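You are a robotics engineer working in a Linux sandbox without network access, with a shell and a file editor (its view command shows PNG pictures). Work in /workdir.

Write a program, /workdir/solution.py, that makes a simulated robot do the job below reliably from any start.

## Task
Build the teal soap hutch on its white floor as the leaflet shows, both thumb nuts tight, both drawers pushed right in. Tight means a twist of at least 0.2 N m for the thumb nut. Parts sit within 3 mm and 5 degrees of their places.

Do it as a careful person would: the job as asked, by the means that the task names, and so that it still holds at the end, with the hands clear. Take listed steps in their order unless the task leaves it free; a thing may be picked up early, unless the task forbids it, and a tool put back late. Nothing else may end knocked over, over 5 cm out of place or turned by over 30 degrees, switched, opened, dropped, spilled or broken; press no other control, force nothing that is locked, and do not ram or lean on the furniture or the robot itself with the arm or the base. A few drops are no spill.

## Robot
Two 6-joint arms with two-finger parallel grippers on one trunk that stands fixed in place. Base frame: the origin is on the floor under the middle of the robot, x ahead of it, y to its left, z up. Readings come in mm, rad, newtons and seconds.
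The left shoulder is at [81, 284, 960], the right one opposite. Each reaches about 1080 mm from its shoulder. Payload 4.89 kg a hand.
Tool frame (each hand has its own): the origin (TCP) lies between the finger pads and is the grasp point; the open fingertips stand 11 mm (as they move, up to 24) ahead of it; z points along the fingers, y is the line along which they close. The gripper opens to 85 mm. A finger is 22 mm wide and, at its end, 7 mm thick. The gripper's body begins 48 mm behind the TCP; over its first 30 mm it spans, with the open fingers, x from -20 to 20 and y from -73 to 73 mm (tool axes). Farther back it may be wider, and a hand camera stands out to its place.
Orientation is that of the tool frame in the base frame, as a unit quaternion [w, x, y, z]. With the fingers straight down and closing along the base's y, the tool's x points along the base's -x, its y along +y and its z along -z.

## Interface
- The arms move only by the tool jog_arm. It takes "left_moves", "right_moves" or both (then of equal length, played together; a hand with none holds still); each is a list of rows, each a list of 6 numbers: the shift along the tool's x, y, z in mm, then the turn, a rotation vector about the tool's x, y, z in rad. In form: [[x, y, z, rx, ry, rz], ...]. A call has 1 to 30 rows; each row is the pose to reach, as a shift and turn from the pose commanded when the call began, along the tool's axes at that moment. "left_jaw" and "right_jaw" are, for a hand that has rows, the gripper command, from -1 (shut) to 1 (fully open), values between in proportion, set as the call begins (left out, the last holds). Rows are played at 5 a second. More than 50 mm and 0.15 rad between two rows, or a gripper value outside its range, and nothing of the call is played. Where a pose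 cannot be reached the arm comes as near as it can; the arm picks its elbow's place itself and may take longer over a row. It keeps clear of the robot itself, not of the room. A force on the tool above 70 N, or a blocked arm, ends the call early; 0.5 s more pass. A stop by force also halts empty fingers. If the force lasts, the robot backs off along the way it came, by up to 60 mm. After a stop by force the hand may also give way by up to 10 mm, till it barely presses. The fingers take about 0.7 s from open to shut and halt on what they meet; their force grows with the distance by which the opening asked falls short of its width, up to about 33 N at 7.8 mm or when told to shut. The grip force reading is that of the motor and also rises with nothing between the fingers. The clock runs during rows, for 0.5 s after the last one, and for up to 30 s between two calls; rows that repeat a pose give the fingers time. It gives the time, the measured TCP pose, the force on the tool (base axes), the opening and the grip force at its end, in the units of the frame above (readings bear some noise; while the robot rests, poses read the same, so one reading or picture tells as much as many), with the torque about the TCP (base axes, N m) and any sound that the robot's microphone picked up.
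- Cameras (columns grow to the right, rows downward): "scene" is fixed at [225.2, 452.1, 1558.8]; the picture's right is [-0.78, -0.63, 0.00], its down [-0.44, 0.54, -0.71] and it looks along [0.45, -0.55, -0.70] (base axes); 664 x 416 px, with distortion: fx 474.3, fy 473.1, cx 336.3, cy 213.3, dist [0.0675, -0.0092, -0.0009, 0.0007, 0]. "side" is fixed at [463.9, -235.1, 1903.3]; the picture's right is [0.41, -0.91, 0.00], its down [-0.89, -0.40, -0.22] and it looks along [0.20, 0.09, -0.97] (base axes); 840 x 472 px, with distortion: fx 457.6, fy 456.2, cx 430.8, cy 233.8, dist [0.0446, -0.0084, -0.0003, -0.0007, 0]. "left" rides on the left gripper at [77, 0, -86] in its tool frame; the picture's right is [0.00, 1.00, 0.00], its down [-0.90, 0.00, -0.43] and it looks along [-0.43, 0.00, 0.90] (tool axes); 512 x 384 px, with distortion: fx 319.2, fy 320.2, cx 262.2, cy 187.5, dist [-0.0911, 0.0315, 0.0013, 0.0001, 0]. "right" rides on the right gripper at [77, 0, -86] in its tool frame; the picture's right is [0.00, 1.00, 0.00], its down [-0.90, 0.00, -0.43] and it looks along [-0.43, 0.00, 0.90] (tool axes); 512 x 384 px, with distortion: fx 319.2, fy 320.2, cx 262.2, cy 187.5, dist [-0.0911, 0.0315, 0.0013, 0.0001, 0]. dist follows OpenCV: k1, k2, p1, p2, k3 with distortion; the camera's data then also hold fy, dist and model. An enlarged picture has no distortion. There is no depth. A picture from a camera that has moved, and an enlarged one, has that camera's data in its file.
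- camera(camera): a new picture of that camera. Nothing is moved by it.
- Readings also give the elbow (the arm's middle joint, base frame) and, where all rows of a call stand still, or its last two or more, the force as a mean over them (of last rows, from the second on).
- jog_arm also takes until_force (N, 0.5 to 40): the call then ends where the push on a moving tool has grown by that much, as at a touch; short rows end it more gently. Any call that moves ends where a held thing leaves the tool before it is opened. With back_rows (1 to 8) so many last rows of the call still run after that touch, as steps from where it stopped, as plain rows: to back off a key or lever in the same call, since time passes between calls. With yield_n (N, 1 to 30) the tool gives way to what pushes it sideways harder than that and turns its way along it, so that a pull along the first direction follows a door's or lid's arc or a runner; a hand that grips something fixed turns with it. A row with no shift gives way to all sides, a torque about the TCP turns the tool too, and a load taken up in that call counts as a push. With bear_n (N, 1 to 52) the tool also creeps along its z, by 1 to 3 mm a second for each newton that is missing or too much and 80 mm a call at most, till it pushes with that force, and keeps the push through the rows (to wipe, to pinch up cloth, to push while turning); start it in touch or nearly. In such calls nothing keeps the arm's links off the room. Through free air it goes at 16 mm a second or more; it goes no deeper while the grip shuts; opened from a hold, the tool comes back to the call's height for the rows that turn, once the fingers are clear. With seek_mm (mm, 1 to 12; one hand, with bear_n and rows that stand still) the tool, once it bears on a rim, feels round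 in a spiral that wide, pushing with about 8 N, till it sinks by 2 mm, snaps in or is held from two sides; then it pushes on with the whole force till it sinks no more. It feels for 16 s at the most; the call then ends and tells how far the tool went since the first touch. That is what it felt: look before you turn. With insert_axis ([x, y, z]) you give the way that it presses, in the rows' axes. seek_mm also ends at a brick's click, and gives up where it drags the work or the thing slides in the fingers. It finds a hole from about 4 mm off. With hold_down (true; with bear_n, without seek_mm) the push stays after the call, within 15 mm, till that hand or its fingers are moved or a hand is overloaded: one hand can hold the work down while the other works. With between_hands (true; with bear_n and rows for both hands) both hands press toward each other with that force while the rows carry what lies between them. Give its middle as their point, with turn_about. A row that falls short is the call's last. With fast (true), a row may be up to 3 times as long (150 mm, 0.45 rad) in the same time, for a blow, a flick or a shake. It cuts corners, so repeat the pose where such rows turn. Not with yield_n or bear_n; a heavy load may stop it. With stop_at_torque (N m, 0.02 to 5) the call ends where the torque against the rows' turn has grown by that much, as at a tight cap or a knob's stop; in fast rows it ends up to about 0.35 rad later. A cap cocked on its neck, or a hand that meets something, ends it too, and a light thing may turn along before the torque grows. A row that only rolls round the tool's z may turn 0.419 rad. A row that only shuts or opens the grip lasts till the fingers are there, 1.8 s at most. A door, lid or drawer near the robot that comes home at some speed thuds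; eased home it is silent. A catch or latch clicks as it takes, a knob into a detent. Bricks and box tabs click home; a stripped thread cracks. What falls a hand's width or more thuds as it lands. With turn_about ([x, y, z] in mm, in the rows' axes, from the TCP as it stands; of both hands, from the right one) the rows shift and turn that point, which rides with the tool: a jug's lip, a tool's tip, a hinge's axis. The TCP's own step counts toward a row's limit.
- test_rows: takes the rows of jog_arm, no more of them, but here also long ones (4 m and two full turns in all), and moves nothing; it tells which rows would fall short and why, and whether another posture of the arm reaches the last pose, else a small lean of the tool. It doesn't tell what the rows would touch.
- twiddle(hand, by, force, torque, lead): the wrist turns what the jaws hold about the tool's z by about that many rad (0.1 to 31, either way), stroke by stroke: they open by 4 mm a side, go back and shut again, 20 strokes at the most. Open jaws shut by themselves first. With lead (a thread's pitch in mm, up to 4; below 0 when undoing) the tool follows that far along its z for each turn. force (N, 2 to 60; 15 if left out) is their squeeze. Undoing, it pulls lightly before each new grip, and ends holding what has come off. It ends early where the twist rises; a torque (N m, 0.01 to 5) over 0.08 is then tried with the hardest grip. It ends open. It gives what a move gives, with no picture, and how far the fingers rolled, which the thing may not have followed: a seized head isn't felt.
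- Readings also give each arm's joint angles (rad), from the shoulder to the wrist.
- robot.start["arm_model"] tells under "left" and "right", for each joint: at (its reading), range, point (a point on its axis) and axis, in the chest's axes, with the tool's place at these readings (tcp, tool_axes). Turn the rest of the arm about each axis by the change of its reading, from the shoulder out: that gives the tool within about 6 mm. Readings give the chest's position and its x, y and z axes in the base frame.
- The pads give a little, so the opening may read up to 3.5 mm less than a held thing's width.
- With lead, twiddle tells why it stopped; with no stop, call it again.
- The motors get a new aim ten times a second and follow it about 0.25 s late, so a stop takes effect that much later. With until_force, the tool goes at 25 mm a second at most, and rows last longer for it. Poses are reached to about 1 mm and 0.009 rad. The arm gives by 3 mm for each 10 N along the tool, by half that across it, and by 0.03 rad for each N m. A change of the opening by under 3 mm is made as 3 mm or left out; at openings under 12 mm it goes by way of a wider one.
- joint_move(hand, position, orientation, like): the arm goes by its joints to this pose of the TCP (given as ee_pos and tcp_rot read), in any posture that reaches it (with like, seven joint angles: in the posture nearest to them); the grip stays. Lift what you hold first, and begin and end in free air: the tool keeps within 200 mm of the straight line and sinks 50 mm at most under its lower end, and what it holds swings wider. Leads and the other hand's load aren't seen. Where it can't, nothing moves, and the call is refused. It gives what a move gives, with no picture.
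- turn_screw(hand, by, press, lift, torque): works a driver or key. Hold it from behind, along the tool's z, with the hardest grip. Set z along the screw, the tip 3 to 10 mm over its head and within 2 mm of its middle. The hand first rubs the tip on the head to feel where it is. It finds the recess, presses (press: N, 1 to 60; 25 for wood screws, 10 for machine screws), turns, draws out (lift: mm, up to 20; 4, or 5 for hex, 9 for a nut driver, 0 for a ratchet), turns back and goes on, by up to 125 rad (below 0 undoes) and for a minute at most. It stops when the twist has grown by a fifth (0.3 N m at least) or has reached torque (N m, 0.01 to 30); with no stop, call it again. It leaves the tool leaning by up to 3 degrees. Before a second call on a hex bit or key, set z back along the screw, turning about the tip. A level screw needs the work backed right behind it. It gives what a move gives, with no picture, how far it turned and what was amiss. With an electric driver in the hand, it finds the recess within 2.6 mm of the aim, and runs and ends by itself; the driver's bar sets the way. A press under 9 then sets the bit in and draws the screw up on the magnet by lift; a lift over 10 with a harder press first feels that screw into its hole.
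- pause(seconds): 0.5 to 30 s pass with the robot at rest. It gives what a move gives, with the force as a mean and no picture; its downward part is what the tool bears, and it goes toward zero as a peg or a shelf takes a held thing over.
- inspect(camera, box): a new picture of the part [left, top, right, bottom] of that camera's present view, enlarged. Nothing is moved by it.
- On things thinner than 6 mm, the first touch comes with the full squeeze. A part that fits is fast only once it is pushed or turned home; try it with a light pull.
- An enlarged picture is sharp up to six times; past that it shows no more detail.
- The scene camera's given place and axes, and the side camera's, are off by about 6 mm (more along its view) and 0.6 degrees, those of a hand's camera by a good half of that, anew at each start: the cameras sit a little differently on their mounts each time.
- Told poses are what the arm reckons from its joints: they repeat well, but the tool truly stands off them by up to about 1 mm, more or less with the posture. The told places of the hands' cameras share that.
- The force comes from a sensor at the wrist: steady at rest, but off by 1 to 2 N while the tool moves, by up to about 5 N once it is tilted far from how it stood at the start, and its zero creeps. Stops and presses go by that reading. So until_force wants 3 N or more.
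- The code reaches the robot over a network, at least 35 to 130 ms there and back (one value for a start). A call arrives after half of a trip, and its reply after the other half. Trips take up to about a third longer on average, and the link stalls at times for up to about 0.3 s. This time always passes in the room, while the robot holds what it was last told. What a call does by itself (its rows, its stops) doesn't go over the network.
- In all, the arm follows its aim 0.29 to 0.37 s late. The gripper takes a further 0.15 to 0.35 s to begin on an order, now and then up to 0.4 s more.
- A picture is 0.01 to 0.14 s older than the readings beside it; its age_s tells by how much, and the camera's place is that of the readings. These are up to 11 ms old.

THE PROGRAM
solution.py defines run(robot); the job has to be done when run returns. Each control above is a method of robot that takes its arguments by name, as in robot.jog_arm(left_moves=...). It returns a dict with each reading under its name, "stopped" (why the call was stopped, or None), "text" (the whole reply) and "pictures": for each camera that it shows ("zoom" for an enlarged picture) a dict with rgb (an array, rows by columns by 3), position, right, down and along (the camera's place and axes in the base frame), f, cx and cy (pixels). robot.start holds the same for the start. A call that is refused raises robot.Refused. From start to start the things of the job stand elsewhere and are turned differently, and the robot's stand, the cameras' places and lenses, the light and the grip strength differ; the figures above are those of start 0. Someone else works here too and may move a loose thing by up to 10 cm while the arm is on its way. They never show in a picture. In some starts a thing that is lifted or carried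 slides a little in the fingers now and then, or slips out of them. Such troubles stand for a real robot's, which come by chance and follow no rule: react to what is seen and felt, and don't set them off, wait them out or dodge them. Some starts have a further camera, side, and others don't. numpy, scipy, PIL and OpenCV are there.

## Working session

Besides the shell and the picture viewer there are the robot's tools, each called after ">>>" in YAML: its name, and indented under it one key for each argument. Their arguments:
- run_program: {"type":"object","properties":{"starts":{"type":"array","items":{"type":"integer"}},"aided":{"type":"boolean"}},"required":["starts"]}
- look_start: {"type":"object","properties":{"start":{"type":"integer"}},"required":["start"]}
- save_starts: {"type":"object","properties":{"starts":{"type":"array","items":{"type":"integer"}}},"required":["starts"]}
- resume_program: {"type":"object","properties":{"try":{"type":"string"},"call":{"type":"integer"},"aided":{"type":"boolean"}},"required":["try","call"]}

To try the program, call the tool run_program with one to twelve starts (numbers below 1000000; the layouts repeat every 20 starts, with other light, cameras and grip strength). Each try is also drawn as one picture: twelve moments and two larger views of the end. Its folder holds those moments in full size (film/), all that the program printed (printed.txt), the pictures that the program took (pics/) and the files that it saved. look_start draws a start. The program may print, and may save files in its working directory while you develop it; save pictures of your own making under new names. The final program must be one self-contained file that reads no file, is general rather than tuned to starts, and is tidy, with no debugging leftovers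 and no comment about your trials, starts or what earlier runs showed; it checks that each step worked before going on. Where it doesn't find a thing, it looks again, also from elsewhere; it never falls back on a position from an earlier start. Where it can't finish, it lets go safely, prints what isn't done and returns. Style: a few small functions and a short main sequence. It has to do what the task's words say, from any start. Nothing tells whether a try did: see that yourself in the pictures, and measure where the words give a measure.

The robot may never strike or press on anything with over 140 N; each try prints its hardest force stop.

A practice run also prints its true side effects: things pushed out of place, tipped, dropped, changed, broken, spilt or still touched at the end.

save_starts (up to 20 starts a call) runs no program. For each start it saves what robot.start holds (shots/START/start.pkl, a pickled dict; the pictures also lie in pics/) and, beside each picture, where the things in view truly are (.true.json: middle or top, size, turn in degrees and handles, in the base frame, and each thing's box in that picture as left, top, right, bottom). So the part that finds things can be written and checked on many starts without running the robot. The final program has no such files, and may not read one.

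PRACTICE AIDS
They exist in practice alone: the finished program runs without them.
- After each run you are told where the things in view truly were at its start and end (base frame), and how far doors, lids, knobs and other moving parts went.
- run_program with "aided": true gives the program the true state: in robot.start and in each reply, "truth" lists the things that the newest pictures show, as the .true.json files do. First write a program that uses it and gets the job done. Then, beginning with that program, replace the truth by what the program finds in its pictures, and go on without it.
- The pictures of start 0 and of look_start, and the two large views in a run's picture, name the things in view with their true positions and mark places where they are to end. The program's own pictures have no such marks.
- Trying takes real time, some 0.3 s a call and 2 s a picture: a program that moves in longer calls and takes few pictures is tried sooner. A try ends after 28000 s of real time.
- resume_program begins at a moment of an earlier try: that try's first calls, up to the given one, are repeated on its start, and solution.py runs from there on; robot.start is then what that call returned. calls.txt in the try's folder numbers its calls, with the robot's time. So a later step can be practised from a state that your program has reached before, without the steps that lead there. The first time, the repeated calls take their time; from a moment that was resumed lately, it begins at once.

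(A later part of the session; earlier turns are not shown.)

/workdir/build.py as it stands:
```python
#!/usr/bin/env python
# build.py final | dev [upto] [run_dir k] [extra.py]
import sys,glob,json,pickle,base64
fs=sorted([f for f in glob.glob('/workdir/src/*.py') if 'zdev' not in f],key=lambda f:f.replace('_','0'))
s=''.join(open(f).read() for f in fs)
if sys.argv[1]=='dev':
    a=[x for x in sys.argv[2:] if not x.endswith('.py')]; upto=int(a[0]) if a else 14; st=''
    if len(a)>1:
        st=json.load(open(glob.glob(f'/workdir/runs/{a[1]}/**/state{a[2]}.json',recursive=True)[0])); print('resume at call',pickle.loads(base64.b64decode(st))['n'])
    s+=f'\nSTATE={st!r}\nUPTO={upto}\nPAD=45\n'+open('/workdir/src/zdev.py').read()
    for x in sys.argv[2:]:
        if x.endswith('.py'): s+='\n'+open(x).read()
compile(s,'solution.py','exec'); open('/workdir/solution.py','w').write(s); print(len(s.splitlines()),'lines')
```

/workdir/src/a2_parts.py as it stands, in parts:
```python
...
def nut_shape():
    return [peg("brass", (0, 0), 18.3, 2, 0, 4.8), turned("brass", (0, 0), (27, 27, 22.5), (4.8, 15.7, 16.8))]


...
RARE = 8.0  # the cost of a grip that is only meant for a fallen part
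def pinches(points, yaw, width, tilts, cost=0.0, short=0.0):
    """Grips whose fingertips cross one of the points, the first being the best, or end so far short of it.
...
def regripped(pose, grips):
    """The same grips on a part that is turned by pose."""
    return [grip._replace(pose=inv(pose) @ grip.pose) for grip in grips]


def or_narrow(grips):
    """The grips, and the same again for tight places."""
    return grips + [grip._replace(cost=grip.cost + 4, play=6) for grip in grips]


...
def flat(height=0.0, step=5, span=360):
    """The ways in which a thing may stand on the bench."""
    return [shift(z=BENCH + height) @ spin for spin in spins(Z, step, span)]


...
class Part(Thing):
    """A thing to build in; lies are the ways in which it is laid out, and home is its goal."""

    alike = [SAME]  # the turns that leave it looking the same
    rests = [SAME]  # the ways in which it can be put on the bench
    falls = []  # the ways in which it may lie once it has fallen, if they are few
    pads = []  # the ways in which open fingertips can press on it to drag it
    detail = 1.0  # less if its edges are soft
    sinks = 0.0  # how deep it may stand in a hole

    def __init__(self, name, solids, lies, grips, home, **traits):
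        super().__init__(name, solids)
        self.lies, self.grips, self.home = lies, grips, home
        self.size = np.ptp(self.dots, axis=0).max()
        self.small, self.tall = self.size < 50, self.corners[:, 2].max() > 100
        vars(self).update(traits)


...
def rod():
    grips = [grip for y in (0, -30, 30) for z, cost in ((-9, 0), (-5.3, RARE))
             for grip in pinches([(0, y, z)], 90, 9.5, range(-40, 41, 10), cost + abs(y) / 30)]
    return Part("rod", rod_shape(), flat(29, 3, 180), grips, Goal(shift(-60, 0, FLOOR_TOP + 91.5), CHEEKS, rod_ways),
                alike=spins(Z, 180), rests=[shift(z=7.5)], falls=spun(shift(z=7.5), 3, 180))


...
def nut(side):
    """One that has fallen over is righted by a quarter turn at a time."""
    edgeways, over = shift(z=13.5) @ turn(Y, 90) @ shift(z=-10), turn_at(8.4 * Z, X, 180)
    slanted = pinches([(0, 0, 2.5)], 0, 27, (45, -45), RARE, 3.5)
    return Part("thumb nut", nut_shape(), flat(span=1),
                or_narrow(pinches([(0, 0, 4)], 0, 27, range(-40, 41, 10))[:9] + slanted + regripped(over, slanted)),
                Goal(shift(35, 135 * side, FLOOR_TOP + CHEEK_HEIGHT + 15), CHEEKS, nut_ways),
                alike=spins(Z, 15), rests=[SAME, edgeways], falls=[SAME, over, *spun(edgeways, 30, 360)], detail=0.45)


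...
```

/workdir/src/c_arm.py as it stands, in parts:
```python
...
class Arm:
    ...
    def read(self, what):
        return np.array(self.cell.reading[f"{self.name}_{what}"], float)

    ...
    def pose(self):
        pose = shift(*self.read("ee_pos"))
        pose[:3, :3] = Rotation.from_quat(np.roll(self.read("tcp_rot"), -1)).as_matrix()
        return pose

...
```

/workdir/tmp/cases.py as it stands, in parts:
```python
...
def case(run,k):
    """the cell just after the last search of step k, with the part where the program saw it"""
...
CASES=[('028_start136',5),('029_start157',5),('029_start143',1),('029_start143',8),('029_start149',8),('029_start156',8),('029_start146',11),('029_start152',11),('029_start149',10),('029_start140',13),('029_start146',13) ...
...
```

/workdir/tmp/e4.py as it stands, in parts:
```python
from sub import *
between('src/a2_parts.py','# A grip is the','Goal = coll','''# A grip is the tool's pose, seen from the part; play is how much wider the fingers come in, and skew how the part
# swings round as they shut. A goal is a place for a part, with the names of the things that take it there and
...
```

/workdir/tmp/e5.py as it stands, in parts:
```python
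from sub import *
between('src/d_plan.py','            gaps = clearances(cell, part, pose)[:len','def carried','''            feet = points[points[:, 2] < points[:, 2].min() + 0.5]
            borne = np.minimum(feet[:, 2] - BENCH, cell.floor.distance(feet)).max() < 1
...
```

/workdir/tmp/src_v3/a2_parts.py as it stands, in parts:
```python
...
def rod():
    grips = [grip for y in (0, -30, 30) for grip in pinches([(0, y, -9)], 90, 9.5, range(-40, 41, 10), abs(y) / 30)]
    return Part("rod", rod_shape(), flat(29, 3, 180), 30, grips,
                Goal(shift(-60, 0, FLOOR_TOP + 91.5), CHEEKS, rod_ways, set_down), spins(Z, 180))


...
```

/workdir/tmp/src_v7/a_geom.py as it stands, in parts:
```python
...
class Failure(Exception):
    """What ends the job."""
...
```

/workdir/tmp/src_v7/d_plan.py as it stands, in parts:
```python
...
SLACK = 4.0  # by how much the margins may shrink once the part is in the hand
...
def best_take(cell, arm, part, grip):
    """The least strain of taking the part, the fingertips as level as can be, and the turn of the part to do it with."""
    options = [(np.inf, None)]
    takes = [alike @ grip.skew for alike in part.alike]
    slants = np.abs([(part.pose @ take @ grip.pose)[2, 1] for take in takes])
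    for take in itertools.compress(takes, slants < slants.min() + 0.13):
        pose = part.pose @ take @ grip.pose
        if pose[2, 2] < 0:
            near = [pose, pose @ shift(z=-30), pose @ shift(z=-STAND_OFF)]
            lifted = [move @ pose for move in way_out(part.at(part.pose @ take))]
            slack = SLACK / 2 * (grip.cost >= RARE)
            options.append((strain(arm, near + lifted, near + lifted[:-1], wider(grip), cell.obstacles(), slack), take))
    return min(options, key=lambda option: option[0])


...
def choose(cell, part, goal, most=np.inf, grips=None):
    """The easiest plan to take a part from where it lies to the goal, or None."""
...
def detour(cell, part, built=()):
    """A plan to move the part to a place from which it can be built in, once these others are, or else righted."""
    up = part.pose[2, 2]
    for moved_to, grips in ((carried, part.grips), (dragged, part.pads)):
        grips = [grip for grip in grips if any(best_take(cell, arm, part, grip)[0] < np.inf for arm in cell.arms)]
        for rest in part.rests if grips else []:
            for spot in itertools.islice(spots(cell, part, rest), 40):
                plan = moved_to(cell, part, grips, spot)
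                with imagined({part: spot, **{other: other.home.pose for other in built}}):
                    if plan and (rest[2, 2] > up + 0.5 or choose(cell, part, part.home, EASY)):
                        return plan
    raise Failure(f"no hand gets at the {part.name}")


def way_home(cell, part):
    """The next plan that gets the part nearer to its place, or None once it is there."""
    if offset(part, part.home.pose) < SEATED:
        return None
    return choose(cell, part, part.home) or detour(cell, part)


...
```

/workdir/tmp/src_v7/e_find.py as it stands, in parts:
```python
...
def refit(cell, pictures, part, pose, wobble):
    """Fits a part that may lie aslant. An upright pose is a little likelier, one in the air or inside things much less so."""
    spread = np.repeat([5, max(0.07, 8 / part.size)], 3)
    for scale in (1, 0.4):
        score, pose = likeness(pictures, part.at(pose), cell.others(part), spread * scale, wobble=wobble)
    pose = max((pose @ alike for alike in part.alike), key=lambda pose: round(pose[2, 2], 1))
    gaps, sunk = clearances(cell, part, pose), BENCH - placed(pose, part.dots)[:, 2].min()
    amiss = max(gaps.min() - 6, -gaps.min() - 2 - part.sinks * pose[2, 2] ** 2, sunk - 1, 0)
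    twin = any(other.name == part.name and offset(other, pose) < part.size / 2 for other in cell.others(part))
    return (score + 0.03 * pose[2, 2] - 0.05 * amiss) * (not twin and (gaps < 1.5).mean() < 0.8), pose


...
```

```bash
cd /workdir; python - <<'E'
p='src/a2_parts.py'; s=open(p).read()
s=s.replace('''    grips = [grip for y in (0, -30, 30) for z, cost in ((-9, 0), (-5.3, RARE))
             for grip in pinches([(0, y, z)], 90, 9.5, range(-40, 41, 10), cost + abs(y) / 30)]
''','''    grips = [grip for y in (0, -30, 30) for grip in pinches([(0, y, -9)], 90, 9.5, range(-40, 41, 10), abs(y) / 30)]
    grips += or_narrow([grip for y in range(-120, 121, 30) for z in (-5.3, -3)
                        for grip in pinches([(0, y, z)], 90, 9.5, range(-40, 41, 20), RARE + (y / 30) ** 2 + z + 5.3)])
''')
s=s.replace('''    """One that has fallen over is righted by a quarter turn at a time."""''','''    """One that has fallen over is righted by a quarter turn at a time; out of a corner it is first taken by its faces."""''')
s=s.replace('''    slanted = pinches([(0, 0, 2.5)], 0, 27, (45, -45), RARE, 3.5)
    return Part("thumb nut", nut_shape(), flat(span=1),
                or_narrow(pinches([(0, 0, 4)], 0, 27, range(-40, 41, 10))[:9] + slanted + regripped(over, slanted)),
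''','''    slanted = pinches([(0, 0, 2.5)], 0, 27, (45, -45), RARE, 3.5)
    by_faces = regripped(edgeways, pinches([(-1.6, 0, 6)], 90, 16.8, range(-40, 41, 20), RARE + 4))
    return Part("thumb nut", nut_shape(), flat(span=1),
                or_narrow(pinches([(0, 0, 4)], 0, 27, range(-40, 41, 10))[:9] + slanted + regripped(over, slanted) + by_faces),
''')
s=s.replace('''    sinks = 0.0  # how deep it may stand in a hole
''','''    sinks = 0.0  # how deep it may stand in a hole
    brush = 2.0  # how far the fingers may brush other things to get at it once it has fallen
''')
open(p,'w').write(s)
p='src/d_plan.py'; s=open(p).read()
s=s.replace("slack = SLACK / 2 * (grip.cost >= RARE)","slack = part.brush * (grip.cost >= RARE)")
s=s.replace('''                        return plan
    raise Failure(f"no hand gets at the {part.name}")
''','''                        return plan
    return None
''')
s=s.replace('''    return choose(cell, part, part.home) or detour(cell, part)
''','''    for part.brush in (2.0, 4.5, 8.0):
        plan = choose(cell, part, part.home) or detour(cell, part)
        if plan:
            return plan
    raise Failure(f"no hand gets at the {part.name}")
''')
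open(p,'w').write(s)
p='src/e_find.py'; s=open(p).read()
s=s.replace('''    return (score + 0.03 * pose[2, 2] - 0.05 * amiss) *''','''    score += pose[2, 2] * (0.03 if part.small or pose[2, 2] > 0 else 0.12)
    return (score - 0.05 * amiss) *''')
open(p,'w').write(s)
E
cat > tmp/w3.py <<'E'
from cases import *
for i in map(int,sys.argv[1:]):
    run,k=CASES[i]; c,parts,part,n=case(run,k); out=f'{run} {k} {part.name}:'
    for it in range(4):
        t=time.time()
        try: pl=way_home(c,part)
        except Failure as e: out+=f' FAIL {time.time()-t:.0f}s'; break
        out+=f' | {pl.arm.name} cost {pl.cost:.0f} brush {part.brush} w{pl.grip.width} pt{pl.grip.point} play{pl.grip.play:.0f} -> '+('home' if pl.goal is part.home else f'{pl.goal.pose[:3,3]} up {pl.goal.pose[2,2]:.1f}')+f' {time.time()-t:.0f}s'
        if pl.goal is part.home: break
        part.pose=pl.goal.pose
    print(out,flush=True)
E
cd tmp; (OMP_NUM_THREADS=1 timeout 550 python w3.py 2 3 4 5 > f1.txt 2>&1 & OMP_NUM_THREADS=1 timeout 550 python w3.py 6 7 8 > f2.txt 2>&1; wait); cat f1.txt f2.txt
```

```text
029_start143 1 dowel: | right cost 41 brush 4.5 w8 pt[ 0.  0. 12.] play14 -> home 8s
029_start143 8 rod: | left cost 32 brush 2.0 w9.5 pt[  0. -90.  -3.] play14 -> home 5s
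029_start149 8 rod: | right cost 18 brush 2.0 w9.5 pt[  0. -60.  -3.] play14 -> home 3s
029_start156 8 rod: | left cost 32 brush 2.0 w9.5 pt[   0. -120.   -3.] play14 -> home 5s
029_start146 11 thumb nut: | left cost 18 brush 2.0 w16.8 pt[-1.6  0.   6. ] play14 -> [962.6 214.6 753.5] up 0.0 38s | left cost 23 brush 2.0 w27 pt[0.  0.  2.5] play14 -> home 1s
029_start152 11 thumb nut: | left cost 19 brush 2.0 w16.8 pt[-1.6  0.   6. ] play14 -> [858.1  19.6 753.5] up 0.0 91s | left cost 20 brush 2.0 w27 pt[0.  0.  2.5] play14 -> home 3s
029_start149 10 thumb nut: | right cost 13 brush 2.0 w27 pt[0.  0.  2.5] play14 -> [633.8  46.3 753.5] up 0.0 50s | left cost 13 brush 2.0 w27 pt[0.  0.  2.5] play14 -> [636.7  23.3 753.5] up 0.0 199s | right cost 31 brush 2.0 w27 pt[0.  0.  2.5] play14 -> home 4s
```

```bash
cd /workdir; python build.py dev; cd tmp; time (OMP_NUM_THREADS=1 PYTHONHASHSEED=1 python mock.py 7 > m.txt 2>&1); tail -2 m.txt | cut -c1-400; cd ..; python build.py dev 7
```

```text
1874 lines
0#26:0.1 1#49:0.4 2#74:0.2 3#99:0.3 4#123:0.9 5#147:0.5 6#171:0.3 7#211:0.8 8#238:0.3 9#261:1.1 10#286:0.0 11#325:0.0 12#364:0.0 13#392:0.0 end #420 |  real 224s
TRUE [0.0, 0.0, 0.0, 0.0, 0.0, 0.0, 0.0, 0.0, 0.0, 0.0, 0.0, 0.0, 0.0, 0.0]
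1874 lines
real	3m45.142s
user	3m36.495s
sys	0m2.558s
```

>>> run_program:
  starts: [205,207,216,202,214,212]
  aided: true

```text
start 205: the program ran to its end; ended at 604 s after 262 calls; force stops 0; side effects: none; picture: runs/030_start205/film.png
truly, at the start (base frame, mm): hutch dowel middle [650.0, 129.0, 762.0], turned -90.0 degrees; hutch dowel middle [650.0, 93.0, 762.0], turned -90.0 degrees; hutch dowel middle [650.0, 57.0, 762.0], turned -90.0 degrees; hutch dowel middle [650.0, 21.0, 762.0], turned -90.0 degrees; left cheek middle [830.0, 66.0, 840.0], turned -90.0 degrees; right cheek middle [830.0, 4.0, 840.0], turned -90.0 degrees; back panel middle [835.0, 135.0, 826.0], turned 0.0 degrees; divided shelf middle [905.0, -605.0, 761.0], turned -90.0 degrees; token drawer middle [699.0, -548.0, 765.0], turned -91.0 degrees; token drawer middle [711.0, -755.0, 765.0], turned -33.0 degrees; gallery rod middle [845.0, -65.0, 769.0], turned 0.0 degrees; hutch roof middle [696.0, -259.0, 761.0], turned -91.0 degrees; thumb nut middle [632.0, -55.0, 748.0], turned 66.0 degrees; thumb nut middle [696.0, -11.0, 748.0], turned 9.0 degrees; hutch floor middle [850.0, -280.0, 755.0], turned -90.0 degrees
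truly, at the end (base frame, mm): hutch dowel middle [794.0, -145.0, 763.0], turned -67.0 degrees; hutch dowel middle [889.0, -145.0, 763.0], turned -171.0 degrees; hutch dowel middle [794.0, -415.0, 763.0], turned -85.0 degrees; hutch dowel middle [889.0, -415.0, 763.0], turned -91.0 degrees; left cheek middle [849.0, -149.0, 853.0], turned -90.0 degrees; right cheek middle [849.0, -411.0, 853.0], turned -90.0 degrees; back panel middle [923.0, -280.0, 839.0], turned 90.0 degrees; divided shelf middle [905.0, -605.0, 761.0], turned -90.0 degrees; token drawer middle [699.0, -548.0, 765.0], turned -91.0 degrees; token drawer middle [711.0, -755.0, 765.0], turned -33.0 degrees; gallery rod middle [845.0, -65.0, 769.0], turned 0.0 degrees; hutch roof middle [659.0, -260.0, 761.0], turned -90.0 degrees; thumb nut middle [632.0, -55.0, 748.0], turned 66.0 degrees; thumb nut middle [696.0, -11.0, 748.0], turned 9.0 degrees
                                                                                                                                                                                                                                                                                                                                                                                                                                                                                                                                                                                                                                                                                                                                                                                                                                                                                                                                                                                                                                                                                                                                                                                                                                                                                                                                                                                                                                                                                                                          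                                                                                                                                                                                                                                                                                                                                                                                                                                                                                                                                                                                                                                                                                                                                                                                                                                                                                                                                                                
0#49:0.4 1#73:0.0 2#97:0.3 3#121:0.3 4#145:0.3 5#169:1.1 6#193:0.6 end #259 | jam back pa#230 real 1117s

start 207: the program ran to its end; ended at 533 s after 211 calls; force stops 0; side effects: none; picture: runs/030_start207/film.png
truly, at the start (base frame, mm): hutch dowel middle [650.0, 129.0, 762.0], turned -90.0 degrees; hutch dowel middle [650.0, 93.0, 762.0], turned -90.0 degrees; hutch dowel middle [650.0, 57.0, 762.0], turned -90.0 degrees; hutch dowel middle [650.0, 21.0, 762.0], turned -90.0 degrees; left cheek middle [830.0, 66.0, 840.0], turned -90.0 degrees; right cheek middle [830.0, 4.0, 840.0], turned -90.0 degrees; back panel middle [835.0, 135.0, 826.0], turned 0.0 degrees; divided shelf middle [911.0, -619.0, 761.0], turned -90.0 degrees; token drawer middle [711.0, -541.0, 765.0], turned -95.0 degrees; token drawer middle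 [724.0, -765.0, 765.0], turned 177.0 degrees; gallery rod middle [845.0, -65.0, 769.0], turned 0.0 degrees; hutch roof middle [679.0, -239.0, 761.0], turned 95.0 degrees; thumb nut middle [646.0, -47.0, 748.0], turned 47.0 degrees; thumb nut middle [710.0, 11.0, 748.0], turned 12.0 degrees
truly, at the end (base frame, mm): hutch dowel middle [794.0, -145.0, 763.0], turned -66.0 degrees; hutch dowel middle [889.0, -145.0, 763.0], turned -158.0 degrees; hutch dowel middle [794.0, -415.0, 763.0], turned -112.0 degrees; hutch dowel middle [889.0, -415.0, 763.0], turned -90.0 degrees; left cheek middle [849.0, -149.0, 853.0], turned -90.0 degrees; right cheek middle [849.0, -411.0, 853.0], turned -90.0 degrees; back panel middle [923.0, -280.0, 839.0], turned 90.0 degrees; divided shelf middle [911.0, -619.0, 761.0], turned -90.0 degrees; token drawer middle [711.0, -541.0, 765.0], turned -95.0 degrees; token drawer middle [724.0, -765.0, 765.0], turned 177.0 degrees; gallery rod middle [845.0, -65.0, 769.0], turned 0.0 degrees; hutch roof middle [679.0, -239.0, 761.0], turned 95.0 degrees; thumb nut middle [646.0, -47.0, 748.0], turned 47.0 degrees; thumb nut middle [710.0, 11.0, 748.0], turned 12.0 degrees
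                                                                                                                                                                                                                                                                                                                                                                                                                                                                                                                                                                                                                                                                                                                                                                                                                                                                                                                                                                                                                                                                                                                                                                                                                                                                                                                                                                                                                                                                                                                                                                                                                                                                                                                                                                                                                                                                                                                                                                                                                                                                                                                                                                                                                                                                                                                                                                                                                                                                                                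          
0#26:1.6 1#49:0.3 2#73:0.3 3#97:0.3 4#121:0.4 5#145:0.6 6#169:0.4 end #209 |  real 1005s

start 216: the program ran to its end; ended at 515 s after 212 calls; force stops 0; side effects: none; picture: runs/030_start216/film.png
truly, at the start (base frame, mm): hutch dowel middle [700.0, 329.0, 762.0], turned -90.0 degrees; hutch dowel middle [700.0, 293.0, 762.0], turned -90.0 degrees; hutch dowel middle [700.0, 257.0, 762.0], turned -90.0 degrees; hutch dowel middle [700.0, 221.0, 762.0], turned -90.0 degrees; left cheek middle [880.0, 266.0, 840.0], turned -90.0 degrees; right cheek middle [880.0, 204.0, 840.0], turned -90.0 degrees; back panel middle [885.0, 335.0, 826.0], turned 0.0 degrees; divided shelf middle [1002.0, -438.0, 761.0], turned -89.0 degrees; token drawer middle [803.0, -336.0, 765.0], turned -79.0 degrees; token drawer middle [778.0, -539.0, 765.0], turned 127.0 degrees; gallery rod middle [895.0, 135.0, 769.0], turned 0.0 degrees; hutch roof middle [731.0, -72.0, 761.0], turned -93.0 degrees; thumb nut middle [672.0, 120.0, 748.0], turned -77.0 degrees; thumb nut middle [753.0, 241.0, 748.0], turned -121.0 degrees
truly, at the end (base frame, mm): hutch dowel middle [846.0, 55.0, 763.0], turned -123.0 degrees; hutch dowel middle [941.0, 55.0, 763.0], turned 171.0 degrees; hutch dowel middle [846.0, -215.0, 763.0], turned 127.0 degrees; hutch dowel middle [941.0, -215.0, 763.0], turned -170.0 degrees; left cheek middle [901.0, 51.0, 853.0], turned -90.0 degrees; right cheek middle [901.0, -211.0, 853.0], turned -90.0 degrees; back panel middle [975.0, -79.0, 839.0], turned -90.0 degrees; divided shelf middle [1002.0, -438.0, 761.0], turned -89.0 degrees; token drawer middle [803.0, -336.0, 765.0], turned -79.0 degrees; token drawer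 middle [778.0, -539.0, 765.0], turned 127.0 degrees; gallery rod middle [895.0, 135.0, 769.0], turned 0.0 degrees; hutch roof middle [731.0, -72.0, 761.0], turned -93.0 degrees; thumb nut middle [672.0, 120.0, 748.0], turned -77.0 degrees; thumb nut middle [753.0, 241.0, 748.0], turned -121.0 degrees
                                                                                                                                                                                                                                                                                                                                                                                                                                                                                                                                                                                                                                                                                                                                                                                                                                                                                                                                                                                                                                                                                                                                                                                                                                                                                                                                                                                                                                                                                                                                                                                                                                                                                                                                                                                                                                                                                                                                                                                                                                                                                                                                                                                 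                                                                                                                                                                                                                                                                                                                          
0#26:0.3 1#49:0.2 2#74:0.4 3#98:0.4 4#122:1.1 5#146:0.6 6#170:0.8 end #210 |  real 991s

start 202: the program ran to its end; ended at 516 s after 212 calls; force stops 0; side effects: none; picture: runs/030_start202/film.png
truly, at the start (base frame, mm): hutch dowel middle [650.0, 329.0, 762.0], turned -90.0 degrees; hutch dowel middle [650.0, 293.0, 762.0], turned -90.0 degrees; hutch dowel middle [650.0, 257.0, 762.0], turned -90.0 degrees; hutch dowel middle [650.0, 221.0, 762.0], turned -90.0 degrees; left cheek middle [830.0, 266.0, 840.0], turned -90.0 degrees; right cheek middle [830.0, 204.0, 840.0], turned -90.0 degrees; back panel middle [835.0, 335.0, 826.0], turned 0.0 degrees; divided shelf middle [908.0, -386.0, 761.0], turned 94.0 degrees; token drawer middle [712.0, -328.0, 765.0], turned -93.0 degrees; token drawer middle [690.0, -512.0, 765.0], turned -22.0 degrees; gallery rod middle [845.0, 135.0, 769.0], turned 0.0 degrees; hutch roof middle [685.0, -83.0, 761.0], turned -89.0 degrees; thumb nut middle [634.0, 114.0, 748.0], turned -106.0 degrees; thumb nut middle [709.0, 238.0, 748.0], turned 13.0 degrees; hutch floor middle [850.0, -80.0, 755.0], turned -90.0 degrees
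truly, at the end (base frame, mm): hutch dowel middle [796.0, 55.0, 763.0], turned -88.0 degrees; hutch dowel middle [891.0, 55.0, 763.0], turned 157.0 degrees; hutch dowel middle [796.0, -215.0, 763.0], turned -84.0 degrees; hutch dowel middle [891.0, -215.0, 763.0], turned -159.0 degrees; left cheek middle [851.0, 51.0, 853.0], turned -90.0 degrees; right cheek middle [851.0, -211.0, 853.0], turned -90.0 degrees; back panel middle [925.0, -80.0, 839.0], turned -90.0 degrees; divided shelf middle [908.0, -386.0, 761.0], turned 94.0 degrees; token drawer middle [712.0, -328.0, 765.0], turned -93.0 degrees; token drawer middle [690.0, -512.0, 765.0], turned -22.0 degrees; gallery rod middle [845.0, 135.0, 769.0], turned 0.0 degrees; hutch roof middle [685.0, -83.0, 761.0], turned -89.0 degrees; thumb nut middle [634.0, 114.0, 748.0], turned -106.0 degrees; thumb nut middle [709.0, 238.0, 748.0], turned 13.0 degrees
                                                                                                                                                                                                                                                                                                                                                                                                                                                                                                                                                                                                                                                                                                                                                                                                                                                                                                                                                                                                                                                                                                                                                                                                                                                                                                                                                                                                                                                                                                                               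                                                                                                                                                                                                                                                                                                                                                                                                                                                                                                                                                                                                                                                                                                                                                                                                                                                                                                                                                                           
0#26:0.5 1#49:0.2 2#73:0.2 3#98:0.2 4#122:1.2 5#146:0.9 6#170:0.3 end #210 |  real 1026s

start 214: the program ran to its end; ended at 807 s after 297 calls; force stops 0; side effects: none; picture: runs/030_start214/film.png
truly, at the start (base frame, mm): hutch dowel middle [650.0, 129.0, 762.0], turned -90.0 degrees; hutch dowel middle [650.0, 93.0, 762.0], turned -90.0 degrees; hutch dowel middle [650.0, 57.0, 762.0], turned -90.0 degrees; hutch dowel middle [650.0, 21.0, 762.0], turned -90.0 degrees; left cheek middle [830.0, 66.0, 840.0], turned -90.0 degrees; right cheek middle [830.0, 4.0, 840.0], turned -90.0 degrees; back panel middle [835.0, 135.0, 826.0], turned 0.0 degrees; divided shelf middle [911.0, -592.0, 761.0], turned -92.0 degrees; token drawer middle [723.0, -526.0, 765.0], turned -86.0 degrees; token drawer middle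 [715.0, -721.0, 765.0], turned 178.0 degrees; gallery rod middle [845.0, -65.0, 769.0], turned 0.0 degrees; hutch roof middle [702.0, -262.0, 761.0], turned -91.0 degrees; thumb nut middle [631.0, -71.0, 748.0], turned 160.0 degrees; thumb nut middle [716.0, 65.0, 748.0], turned -179.0 degrees; hutch floor middle [850.0, -280.0, 755.0], turned -90.0 degrees
truly, at the end (base frame, mm): hutch dowel middle [795.0, -146.0, 763.0], turned -69.0 degrees; hutch dowel middle [890.0, -145.0, 763.0], turned 176.0 degrees; hutch dowel middle [795.0, -415.0, 763.0], turned -96.0 degrees; hutch dowel middle [890.0, -415.0, 763.0], turned -104.0 degrees; left cheek middle [850.0, -149.0, 853.0], turned -89.0 degrees; right cheek middle [849.0, -411.0, 853.0], turned -90.0 degrees; back panel middle [924.0, -279.0, 839.0], turned 90.0 degrees; divided shelf middle [911.0, -592.0, 761.0], turned -92.0 degrees; token drawer middle [723.0, -526.0, 765.0], turned -86.0 degrees; token drawer middle [715.0, -721.0, 765.0], turned 178.0 degrees; gallery rod middle [843.0, -65.0, 769.0], turned 0.0 degrees; hutch roof middle [702.0, -262.0, 761.0], turned -91.0 degrees; thumb nut middle [631.0, -71.0, 748.0], turned 160.0 degrees; thumb nut middle [716.0, 65.0, 748.0], turned -179.0 degrees
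                                                                                                                                                                                                                                                                                                                                                                                                                                                                                                                                                                                                                                                                                                                                                                                                                                                                                                                                                                                                                                                                                                                                                                                                                                                                                                                                                                                                                                                                                                                                                                                                                                                                                                                                                                                                                                                                                                                                                                                                                                                                                                                                                                                                                                                                                                                                                                                                                  
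0#26:0.1 1#75:0.6 2#100:0.2 3#150:0.3 4#174:1.2 5#198:1.1 6#222:1.0 end #294 | LOST#34, search dowel#35, LOST#108, search dowel#109, jam back pa#257, jam back pa#265 real 1616s

start 212: the program ran to its end; ended at 578 s after 261 calls; force stops 0; side effects: none; picture: runs/030_start212/film.png
truly, at the start (base frame, mm): hutch dowel middle [700.0, 229.0, 762.0], turned -90.0 degrees; hutch dowel middle [700.0, 193.0, 762.0], turned -90.0 degrees; hutch dowel middle [700.0, 157.0, 762.0], turned -90.0 degrees; hutch dowel middle [700.0, 121.0, 762.0], turned -90.0 degrees; left cheek middle [880.0, 166.0, 840.0], turned -90.0 degrees; right cheek middle [880.0, 104.0, 840.0], turned -90.0 degrees; back panel middle [885.0, 235.0, 826.0], turned 0.0 degrees; divided shelf middle [949.0, -495.0, 761.0], turned -89.0 degrees; token drawer middle [751.0, -415.0, 765.0], turned -95.0 degrees; token drawer middle [749.0, -607.0, 765.0], turned -83.0 degrees; gallery rod middle [895.0, 35.0, 769.0], turned 0.0 degrees; hutch roof middle [759.0, -180.0, 761.0], turned -89.0 degrees; thumb nut middle [679.0, -73.0, 748.0], turned -81.0 degrees; thumb nut middle [756.0, 114.0, 748.0], turned 13.0 degrees
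truly, at the end (base frame, mm): hutch dowel middle [845.0, -45.0, 763.0], turned -99.0 degrees; hutch dowel middle [940.0, -45.0, 763.0], turned -141.0 degrees; hutch dowel middle [845.0, -315.0, 763.0], turned -102.0 degrees; hutch dowel middle [940.0, -315.0, 763.0], turned -174.0 degrees; left cheek middle [900.0, -49.0, 853.0], turned -90.0 degrees; right cheek middle [901.0, -311.0, 853.0], turned -90.0 degrees; back panel middle [975.0, -180.0, 839.0], turned -90.0 degrees; divided shelf middle [949.0, -495.0, 761.0], turned -89.0 degrees; token drawer middle [751.0, -415.0, 765.0], turned -95.0 degrees; token drawer middle [749.0, -607.0, 765.0], turned -83.0 degrees; gallery rod middle [895.0, 35.0, 769.0], turned 0.0 degrees; hutch roof middle [738.0, -179.0, 761.0], turned -90.0 degrees; thumb nut middle [679.0, -73.0, 748.0], turned -81.0 degrees; thumb nut middle [756.0, 114.0, 748.0], turned 13.0 degrees
                                                                                                                                                                                                                                                                                                                                                                                                                                                                                                                                                                                                                                                                                                                                                                                                                                                                                                                                                                                                                                                                                                                                                                                                                                                                                                                                                                                                                                                                                                                         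                                                                                                                                                                                                                                                                                                                                                                                                                                                                                                                                                                                                                                                                                                                                                                                                                                                                                                                                                                 
0#49:0.4 1#73:0.3 2#97:0.4 3#121:0.2 4#145:0.9 5#169:0.8 6#193:0.3 end #259 | jam back pa#227 real 1129s
```

```bash
cd /workdir; for s in 205 207 216 202 214 212; do echo $s; grep "feet" runs/030_start$s/printed.txt; done; awk '/#220 /,/#235 /' runs/030_start205/printed.txt | grep -v "fit#\|like" | cut -c1-190; awk '/#245 /,/#267 /' runs/030_start214/printed.txt | grep -v "fit#\|like" | cut -c1-190
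```

```text
205
  feet [-0.4 -7.6]
  feet [-4.1 -4. ]
207
  feet [-4.2 -4.1]
216
  feet [-2.7 -3.2]
202
  feet [-3.5 -3.6]
214
  feet [-5.9 -2.3]
  feet [-3.8 -2.6]
212
  feet [-2.8 -0.8]
  feet [-3.1 -2.6]
  #220 t525 r n3 [-2.8 0.9 -1.1 0.3 0.4 -0.3] {'until_force': 7} -> [886.0 -270.1 1066.4] F[-1.9 0.7 -0.3] T[0.22 -0.05 -0.14] o6.1 g29  
  meas#222 back panel held err [0.1 0.3 -0.3] rel [-0.2 -1.1 0.6] tilt 14 yaw 90.0 vs goal [-1.8 4.2 161.7 21.4 2.5 -178.6]
  feet [-0.4 -7.6]
  #223 t528 r n1 [2.8 -0.8 1.1 -0.3 -0.4 0.3]  -> [885.6 -267.8 1067.2] F[-2.0 -0.3 -1.3] T[0.05 -0.12 -0.23] o6.1 g29  
  #224 t528 r n1 [-0.7 3.0 0.3 0.9 0.3 -0.8]  -> [888.2 -267.7 1066.7] F[-0.9 0.2 -1.2] T[0.08 -0.11 -0.18] o6.1 g29  
  #225 t530 r n1 [4.2 0.7 0.8 0.2 -1.3 -0.2]  -> [888.3 -264.6 1069.7] F[-2.0 0.5 -1.8] T[0.09 -0.14 -0.26] o6.1 g29  
  #226 t530 r n1 [-2.7 -0.1 -3.0 -0.0 0.0 -0.0]  -> [887.9 -268.3 1069.8] F[-0.7 0.2 -2.3] T[0.11 -0.03 -0.11] o6.1 g28  
  #227 t531 r n1 [0.4 -1.1 -1.6 0.4 0.3 -0.3]  -> [887.1 -269.7 1071.2] F[-1.4 0.9 -2.5] T[0.09 -0.10 -0.21] o6.1 g29  
  #228 t532 r n1 [-0.1 2.9 1.0 -0.9 -0.3 0.8]  -> [889.4 -268.8 1070.7] F[-1.0 0.5 -2.0] T[0.06 -0.04 -0.15] o6.1 g29  
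  #229 t533 r n2 [6.1 2.1 -5.9 -0.0 0.1 0.0]  -> [889.5 -268.5 1079.2] F[-2.0 -0.3 -2.4] T[0.19 -0.15 -0.24] o6.1 g29  
  #230 t534 r n1 [-0.4 -0.0 -0.4 0.1 0.0 0.1]  -> [889.4 -269.8 1079.9] F[-2.0 0.3 -2.0] T[0.09 -0.13 -0.25] o6.1 g29  
  #231 t536 r n4 [22.9 -7.8 -20.5 -0.0 -0.0 -0.0]  -> [875.0 -269.5 1107.5] F[-1.5 0.4 -0.4] T[-0.09 -0.06 -0.21] o6.1 g29  
  meas#233 back panel held err [-0.3 -0.0 0.3] rel [-0.5 -0.4 0.2] tilt 14 yaw 90.0 vs goal [-12.9 1.0 203.3 21.6 0.2 -178.1]
  #234 t538 r n4 [-22.2 7.7 21.3 -0.1 -1.6 -0.1]  -> [889.4 -268.6 1079.6] F[-1.5 0.1 -2.0] T[0.11 -0.09 -0.18] o6.1 g29  
  #237 t542 l n12 [-146.0 -197.5 74.0 -38.3 10.9 -46.4] {'left_jaw': 1.0} -> [694.5 -221.0 1143.5] F[-2.8 1.2 0.3] T[-0.15 -0.32 -0.01] o85.0 g0  
  meas#238 back panel held err [0.7 0.7 -0.4] rel [0.4 0.3 -0.5] tilt 14 yaw 90.0 vs goal [2.5 -1.1 175.7 -22.1 1.7 178.6]
  #239 t545 r n1 [-0.4 -0.3 -0.6 -0.0 -0.1 -0.0] {'until_force': 7} -> [888.7 -269.2 1079.3] F[-0.9 0.2 -2.4] T[0.13 -0.06 -0.13] o6.1 g29  
  #240 t547 r n8 [-6.0 -2.1 6.1 0.0 -0.1 -0.0] {'until_force': 7} -> [889.0 -268.9 1071.2] F[-1.3 0.3 -1.4] T[0.08 -0.08 -0.16] o6.1 g29  
  #241 t549 r n6 [0.0 -2.9 -1.0 0.8 0.3 -0.8] {'until_force': 7} -> [887.1 -269.9 1070.7] F[-0.1 -0.2 -1.7] T[0.27 -0.29 -0.31] o6.1 g29  
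  #242 t550 r n3 [-0.4 1.1 1.6 -0.3 -0.3 0.3] {'until_force': 7} -> [888.1 -269.2 1069.7] F[-0.6 0.3 -1.4] T[0.08 -0.17 -0.23] o6.1 g29  
  #243 t552 r n4 [2.8 0.1 2.9 -0.0 -0.0 0.0] {'until_force': 7} -> [888.1 -265.1 1069.8] F[-1.4 0.7 -1.2] T[-0.04 -0.25 -0.34] o6.1 g28  
  #244 t554 r n6 [-4.2 -0.7 -0.5 -0.2 1.3 0.2] {'until_force': 7} -> [888.1 -267.8 1067.3] F[-0.8 0.6 -0.2] T[-0.11 -0.06 -0.35] o6.1 g30  
  #245 t556 r n6 [0.8 -3.0 -0.3 -0.9 -0.3 0.8] {'until_force': 7} -> [884.8 -267.7 1067.6] F[-0.2 0.2 -2.0] T[0.10 -0.31 -0.22] o6.1 g29  
  #246 t557 r n3 [-2.9 0.9 -1.0 0.3 0.4 -0.3] {'until_force': 7} -> [886.3 -269.9 1065.3] F[-0.9 0.7 -1.5] T[0.13 -0.24 -0.12] o6.1 g28  
  meas#248 back panel held err [1.9 0.8 -0.5] rel [0.7 0.4 -0.6] tilt 14 yaw 90.0 vs goal [0.9 0.5 161.6 22.3 -0.0 -178.5]
  feet [-4.1 -4. ]
  #249 t566 r n30 [-2.1 17.6 2.1 4.6 0.0 5.1] {'until_force': 7} -> [903.7 -270.2 1066.7] F[-1.2 -0.7 -0.8] T[0.01 -0.11 -0.18] o6.1 g29  
  #250 t572 r n30 [-0.6 17.9 0.7 4.6 0.0 5.1] {'until_force': 7} -> [921.1 -270.2 1068.7] F[-1.0 -0.2 -1.6] T[0.09 -0.06 -0.14] o6.1 g29  
  #251 t574 r n2 [0.1 1.2 -0.1 0.3 0.0 0.3] {'until_force': 7} -> [922.9 -270.5 1069.0] F[-2.3 -0.2 -2.3] T[0.16 -0.16 -0.25] o6.1 g29  
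  #252 t576 r n10 [-11.1 0.0 10.1 0.0 -0.0 -0.0] {'until_force': 7} -> [922.8 -270.1 1054.2] F[-1.5 0.8 -0.5] T[-0.14 -0.11 -0.18] o6.1 g29  
  #253 t580 r n13 [-48.1 0.1 43.7 0.0 -0.0 -0.0] {'until_force': 7} -> [923.3 -269.9 988.8] F[-1.9 -0.4 -1.2] T[0.03 -0.15 -0.22] o6.1 g30  
  #254 t584 r n17 [-59.2 0.1 53.8 0.0 -0.0 -0.0] {'until_force': 7} -> [923.2 -269.6 908.6] F[-2.1 -0.7 -1.1] T[0.50 -0.18 -0.23] o6.1 g30  
  #255 t585 r n12 [-10.4 0.0 9.4 0.0 -0.0 -0.0] {'until_force': 4} -> [923.0 -269.7 908.6] F[-2.0 0.1 0.9] T[0.00 -0.14 -0.16] o6.1 g29 stopped in row 4 (righ): the force on the tool changed
  #256 t587 r n3 [0.0 0.0 0.0 0.0 0.0 0.0] {'right_jaw': -0.53} -> [923.0 -269.7 908.6] F[-1.7 0.2 -0.1] T[0.04 -0.13 -0.20] o20.1 g0  
  #257 t589 r n9 [-0.0 0.0 -40.0 0.0 0.0 0.0] {'until_force': 5} -> [922.7 -299.1 935.9] F[-1.1 0.6 -0.4] T[0.02 -0.07 -0.17] o20.1 g0  
  meas#259 back panel free err [1.5 0.3 0.3] rel [0.2 -0.1 0.2] tilt 0 yaw 90.0 vs goal [0.6 -0.0 -0.0 -0.0 -0.1 0.0]
  #260 t597 l n30 [339.8 599.8 -243.3 -6.0 23.2 -13.3] {'left_jaw': 1.0} -> [446.8 466.7 1159.0] F[-1.4 0.4 0.5] T[-0.05 -0.20 -0.02] o85.0 g0  
  #261 t598 l n2 [16.0 3.5 -4.3 0.5 0.3 -0.6] {'left_jaw': 1.0} -> [430.2 469.9 1160.7] F[-1.4 -0.3 -0.2] T[0.05 -0.21 0.01] o85.0 g0  
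  #262 t604 r n24 [51.4 -494.0 -275.8 30.0 -45.1 -88.1] {'right_jaw': 1.0} -> [428.4 -469.1 1158.3] F[1.7 -0.3 -0.3] T[0.06 0.20 -0.01] o84.7 g0  
                                                                                                                                                                                              
0#49:0.4 1#73:0.0 2#97:0.3 3#121:0.3 4#145:0.3 5#169:1.1 6#193:0.6 end #259 | jam back pa#230 real 1117s
  #245 t699 r n3 [-0.4 1.0 1.5 -0.4 -0.3 0.3] {'until_force': 7} -> [887.3 -272.3 1071.3] F[0.7 0.2 -0.5] T[-0.11 0.02 -0.06] o6.0 g28  
  #246 t700 r n4 [2.6 0.1 3.0 0.0 -0.0 0.0] {'until_force': 7} -> [887.4 -268.2 1070.9] F[0.9 0.2 -0.9] T[-0.11 0.01 -0.06] o6.0 g28  
  #247 t702 r n6 [-4.3 -0.7 -0.7 -0.2 1.3 0.2] {'until_force': 7} -> [887.4 -271.8 1068.8] F[0.1 1.2 0.7] T[-0.37 0.04 -0.05] o6.0 g28  
  #248 t704 r n6 [0.7 -3.0 -0.3 -0.9 -0.3 0.7] {'until_force': 7} -> [884.6 -270.7 1069.3] F[1.2 0.7 0.2] T[-0.17 -0.07 -0.02] o6.0 g27  
  #249 t706 r n3 [-2.8 0.9 -1.1 0.3 0.4 -0.3] {'until_force': 7} -> [885.3 -274.0 1068.3] F[0.1 1.2 2.8] T[-0.36 0.10 -0.09] o6.0 g28  
  meas#251 back panel held err [0.3 1.2 -2.3] rel [1.7 -1.2 -1.5] tilt 14 yaw 89.0 vs goal [-0.3 -1.9 161.6 -21.5 1.3 178.2]
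  feet [-5.9 -2.3]
  #252 t714 r n30 [-2.3 17.9 1.4 4.4 0.3 5.3] {'until_force': 7} -> [902.9 -274.7 1070.4] F[-0.1 0.9 4.7] T[-0.74 0.09 0.03] o6.0 g28  
  #253 t721 r n30 [-0.7 18.0 0.0 4.4 0.3 5.3] {'until_force': 7} -> [921.0 -275.4 1072.3] F[0.0 0.7 3.6] T[-0.66 0.07 -0.03] o6.0 g28  
  #254 t722 r n1 [0.0 0.6 -0.0 0.1 0.0 0.2] {'until_force': 7} -> [921.4 -275.4 1072.6] F[-0.1 0.5 3.7] T[-0.67 0.11 -0.04] o6.0 g28  
  #255 t724 r n9 [-11.6 -0.0 9.5 -0.0 0.0 0.0] {'until_force': 7} -> [921.2 -276.5 1068.4] F[0.5 0.4 0.9] T[-0.33 0.10 0.03] o6.0 g28 stopped in row 6 (righ): the force on the tool changed b
  #256 t725 r n2 [3.4 0.7 -0.3 0.3 2.7 -0.2]  -> [922.5 -274.2 1073.7] F[-0.6 0.6 3.4] T[-0.62 0.23 -0.12] o6.0 g28  
  #257 t728 r n10 [-2.1 -36.6 2.9 -8.9 -0.5 -10.7]  -> [885.3 -273.0 1068.2] F[1.1 1.0 0.8] T[-0.48 0.16 0.04] o6.0 g28  
  #258 t729 r n1 [2.8 -0.9 1.1 -0.3 -0.4 0.3]  -> [884.8 -270.2 1069.1] F[0.1 0.5 -1.6] T[-0.28 0.20 0.04] o6.0 g28  
  #259 t730 r n1 [-0.7 3.0 0.3 0.9 0.3 -0.7]  -> [886.9 -270.6 1069.0] F[0.6 1.2 -1.7] T[-0.34 0.20 0.02] o6.0 g28  
  #260 t731 r n1 [4.3 0.7 0.8 0.2 -1.3 -0.2]  -> [887.5 -267.2 1071.5] F[0.5 0.6 -2.9] T[-0.27 0.29 0.12] o6.0 g28  
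  #261 t732 r n1 [-2.6 -0.1 -3.0 0.0 -0.0 0.0]  -> [887.8 -271.2 1071.8] F[0.6 1.0 -1.5] T[-0.29 0.15 0.01] o6.0 g28  
  #262 t733 r n1 [0.4 -1.0 -1.5 0.4 0.3 -0.3]  -> [886.6 -272.0 1073.0] F[0.2 0.7 -0.9] T[-0.12 0.11 0.01] o6.0 g28  
  #263 t734 r n1 [-0.1 2.8 1.0 -0.9 -0.3 0.8]  -> [888.9 -271.4 1073.3] F[-0.7 0.4 -0.6] T[-0.11 0.22 0.09] o6.0 g29  
  #264 t735 r n2 [6.2 2.1 -5.8 -0.0 0.1 0.0]  -> [889.3 -271.4 1081.3] F[0.1 0.5 -0.5] T[-0.16 0.10 -0.01] o6.0 g28  
  #265 t736 r n1 [-0.3 -0.3 0.6 0.1 0.0 0.0]  -> [889.2 -271.5 1081.3] F[0.6 0.6 -0.6] T[-0.15 0.14 0.03] o6.0 g28  
  #266 t738 r n4 [23.2 -7.8 -20.3 -0.0 0.0 -0.0]  -> [873.7 -271.8 1108.9] F[0.4 0.5 -1.4] T[-0.07 0.12 0.03] o6.0 g28  
  meas#268 back panel held err [-1.7 0.7 -0.6] rel [0.7 -0.2 -0.7] tilt 14 yaw 90.0 vs goal [-12.9 -2.1 203.5 21.9 -2.2 -178.7]
  #269 t740 r n4 [-22.9 7.7 19.9 -0.2 0.4 -0.1]  -> [888.8 -271.6 1081.5] F[0.4 1.0 -0.9] T[-0.18 0.13 0.02] o6.0 g28  
  #272 t744 l n13 [-93.6 -232.9 94.8 -42.8 0.1 -42.0] {'left_jaw': 1.0} -> [654.4 -208.8 1091.3] F[0.0 -0.7 -3.8] T[-0.01 -0.39 0.08] o85.0 g0  
  meas#273 back panel held err [-1.5 2.1 0.2] rel [0.9 1.2 0.1] tilt 14 yaw 90.0 vs goal [2.4 -0.2 176.3 -22.1 1.6 178.6]
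  #274 t747 r n1 [-0.8 -0.4 -0.6 -0.1 0.0 -0.1] {'until_force': 7} -> [888.2 -272.6 1081.1] F[0.6 0.8 -0.6] T[-0.17 0.17 0.03] o6.0 g28  
  #275 t750 r n8 [-6.2 -2.2 5.8 0.0 -0.1 -0.0] {'until_force': 7} -> [888.3 -272.0 1072.4] F[0.9 0.7 0.1] T[-0.19 0.18 0.07] o6.0 g28  
  #276 t751 r n6 [0.1 -2.8 -1.0 0.9 0.3 -0.7] {'until_force': 7} -> [885.5 -272.7 1072.8] F[1.1 0.4 -0.4] T[-0.09 0.07 0.01] o6.0 g28  
  #277 t753 r n3 [-0.4 1.0 1.5 -0.4 -0.3 0.3] {'until_force': 7} -> [887.2 -272.3 1071.3] F[0.9 0.7 -0.5] T[-0.08 0.03 -0.03] o6.0 g28  
  #278 t754 r n4 [2.6 0.1 3.0 0.0 0.0 0.0] {'until_force': 7} -> [886.5 -268.0 1071.2] F[0.8 0.4 -0.3] T[-0.17 0.11 0.02] o6.0 g28  
  #279 t756 r n6 [-4.3 -0.7 -0.7 -0.2 1.3 0.2] {'until_force': 7} -> [886.4 -271.2 1068.8] F[0.4 0.7 -0.7] T[-0.13 0.07 -0.03] o6.0 g28  
  #280 t758 r n6 [0.8 -3.0 -0.3 -0.9 -0.3 0.7] {'until_force': 7} -> [883.9 -271.3 1069.1] F[2.1 0.9 1.2] T[-0.31 -0.13 0.12] o6.0 g28  
  #281 t760 r n3 [-2.8 0.9 -1.1 0.3 0.4 -0.3] {'until_force': 7} -> [884.5 -273.5 1068.1] F[0.1 1.1 3.5] T[-0.63 -0.02 0.20] o6.0 g28  
  meas#283 back panel held err [-1.4 1.4 -0.7] rel [0.5 -0.0 -0.3] tilt 15 yaw 90.0 vs goal [0.2 0.2 162.6 -22.9 0.4 178.5]
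  feet [-3.8 -2.6]
  #284 t768 r n30 [-2.3 17.9 1.9 4.2 0.0 5.3] {'until_force': 7} -> [902.6 -274.4 1068.7] F[0.5 0.4 -0.3] T[-0.12 -0.02 0.10] o6.0 g28  
  #285 t775 r n30 [-0.6 18.2 0.5 4.2 0.0 5.3] {'until_force': 7} -> [920.9 -273.5 1070.5] F[1.1 0.3 -1.2] T[-0.08 0.07 0.06] o6.0 g27  
  #286 t776 r n3 [0.1 1.8 -0.1 0.4 0.0 0.5] {'until_force': 7} -> [923.0 -274.0 1070.9] F[0.3 0.0 -1.3] T[-0.10 0.11 0.03] o6.0 g28  
  #287 t779 r n10 [-11.6 0.0 9.5 0.0 0.0 -0.0] {'until_force': 7} -> [923.0 -273.6 1055.8] F[0.8 -0.1 -0.6] T[-0.13 0.14 0.09] o6.0 g28  
  #288 t782 r n13 [-50.2 0.0 41.3 0.0 0.0 -0.0] {'until_force': 7} -> [923.0 -273.2 990.3] F[0.6 -0.3 -0.9] T[-0.10 0.14 0.08] o6.0 g28  
  #289 t786 r n17 [-61.8 0.0 50.8 0.0 0.0 -0.0] {'until_force': 7} -> [922.9 -273.1 910.7] F[1.3 0.4 -0.4] T[-0.15 0.14 0.08] o6.0 g28  
  #290 t788 r n12 [-10.8 0.0 8.9 0.0 0.0 -0.0] {'until_force': 4} -> [923.1 -272.5 909.8] F[0.8 0.4 2.4] T[-0.32 0.18 0.21] o6.0 g28 stopped in row 4 (righ): the force on the tool changed by
  #291 t789 r n3 [0.0 0.0 0.0 0.0 0.0 0.0] {'right_jaw': -0.53} -> [923.1 -272.6 909.9] F[0.5 -0.1 0.9] T[-0.12 0.08 0.04] o20.0 g0  
  #292 t792 r n9 [0.0 -0.0 -40.0 0.0 0.0 0.0] {'until_force': 5} -> [923.1 -303.6 935.1] F[0.6 0.4 0.9] T[-0.17 0.11 0.04] o20.0 g0  
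  meas#294 back panel free err [-1.9 -0.1 0.5] rel [-0.5 -1.1 0.4] tilt 0 yaw 90.0 vs goal [0.5 -0.0 0.2 0.0 -0.2 -0.2]
  #295 t800 l n30 [224.4 597.7 -328.0 -7.1 35.4 -13.4] {'left_jaw': 1.0} -> [428.4 468.9 1158.3] F[0.1 0.3 -1.4] T[-0.02 -0.02 -0.03] o85.0 g0  
  #296 t800 l n1 [0.0 0.0 0.0 -0.0 0.0 -0.0] {'left_jaw': 1.0} -> [428.5 468.8 1158.3] F[0.2 0.1 -1.0] T[0.01 0.01 -0.01] o85.0 g0  
  #297 t807 r n25 [68.2 -491.0 -274.6 32.9 -47.1 -88.0] {'right_jaw': 1.0} -> [430.1 -469.6 1159.3] F[-0.3 0.3 0.1] T[-0.02 -0.01 0.00] o85.0 g0  
                                                                                                                                                                                              
0#26:0.1 1#75:0.6 2#100:0.2 3#150:0.3 4#174:1.2 5#198:1.1 6#222:1.0 end #294 | LOST#34, search dowel#35, LOST#108, search dowel#109, jam back pa#257, jam back pa#265 real 1616s
```

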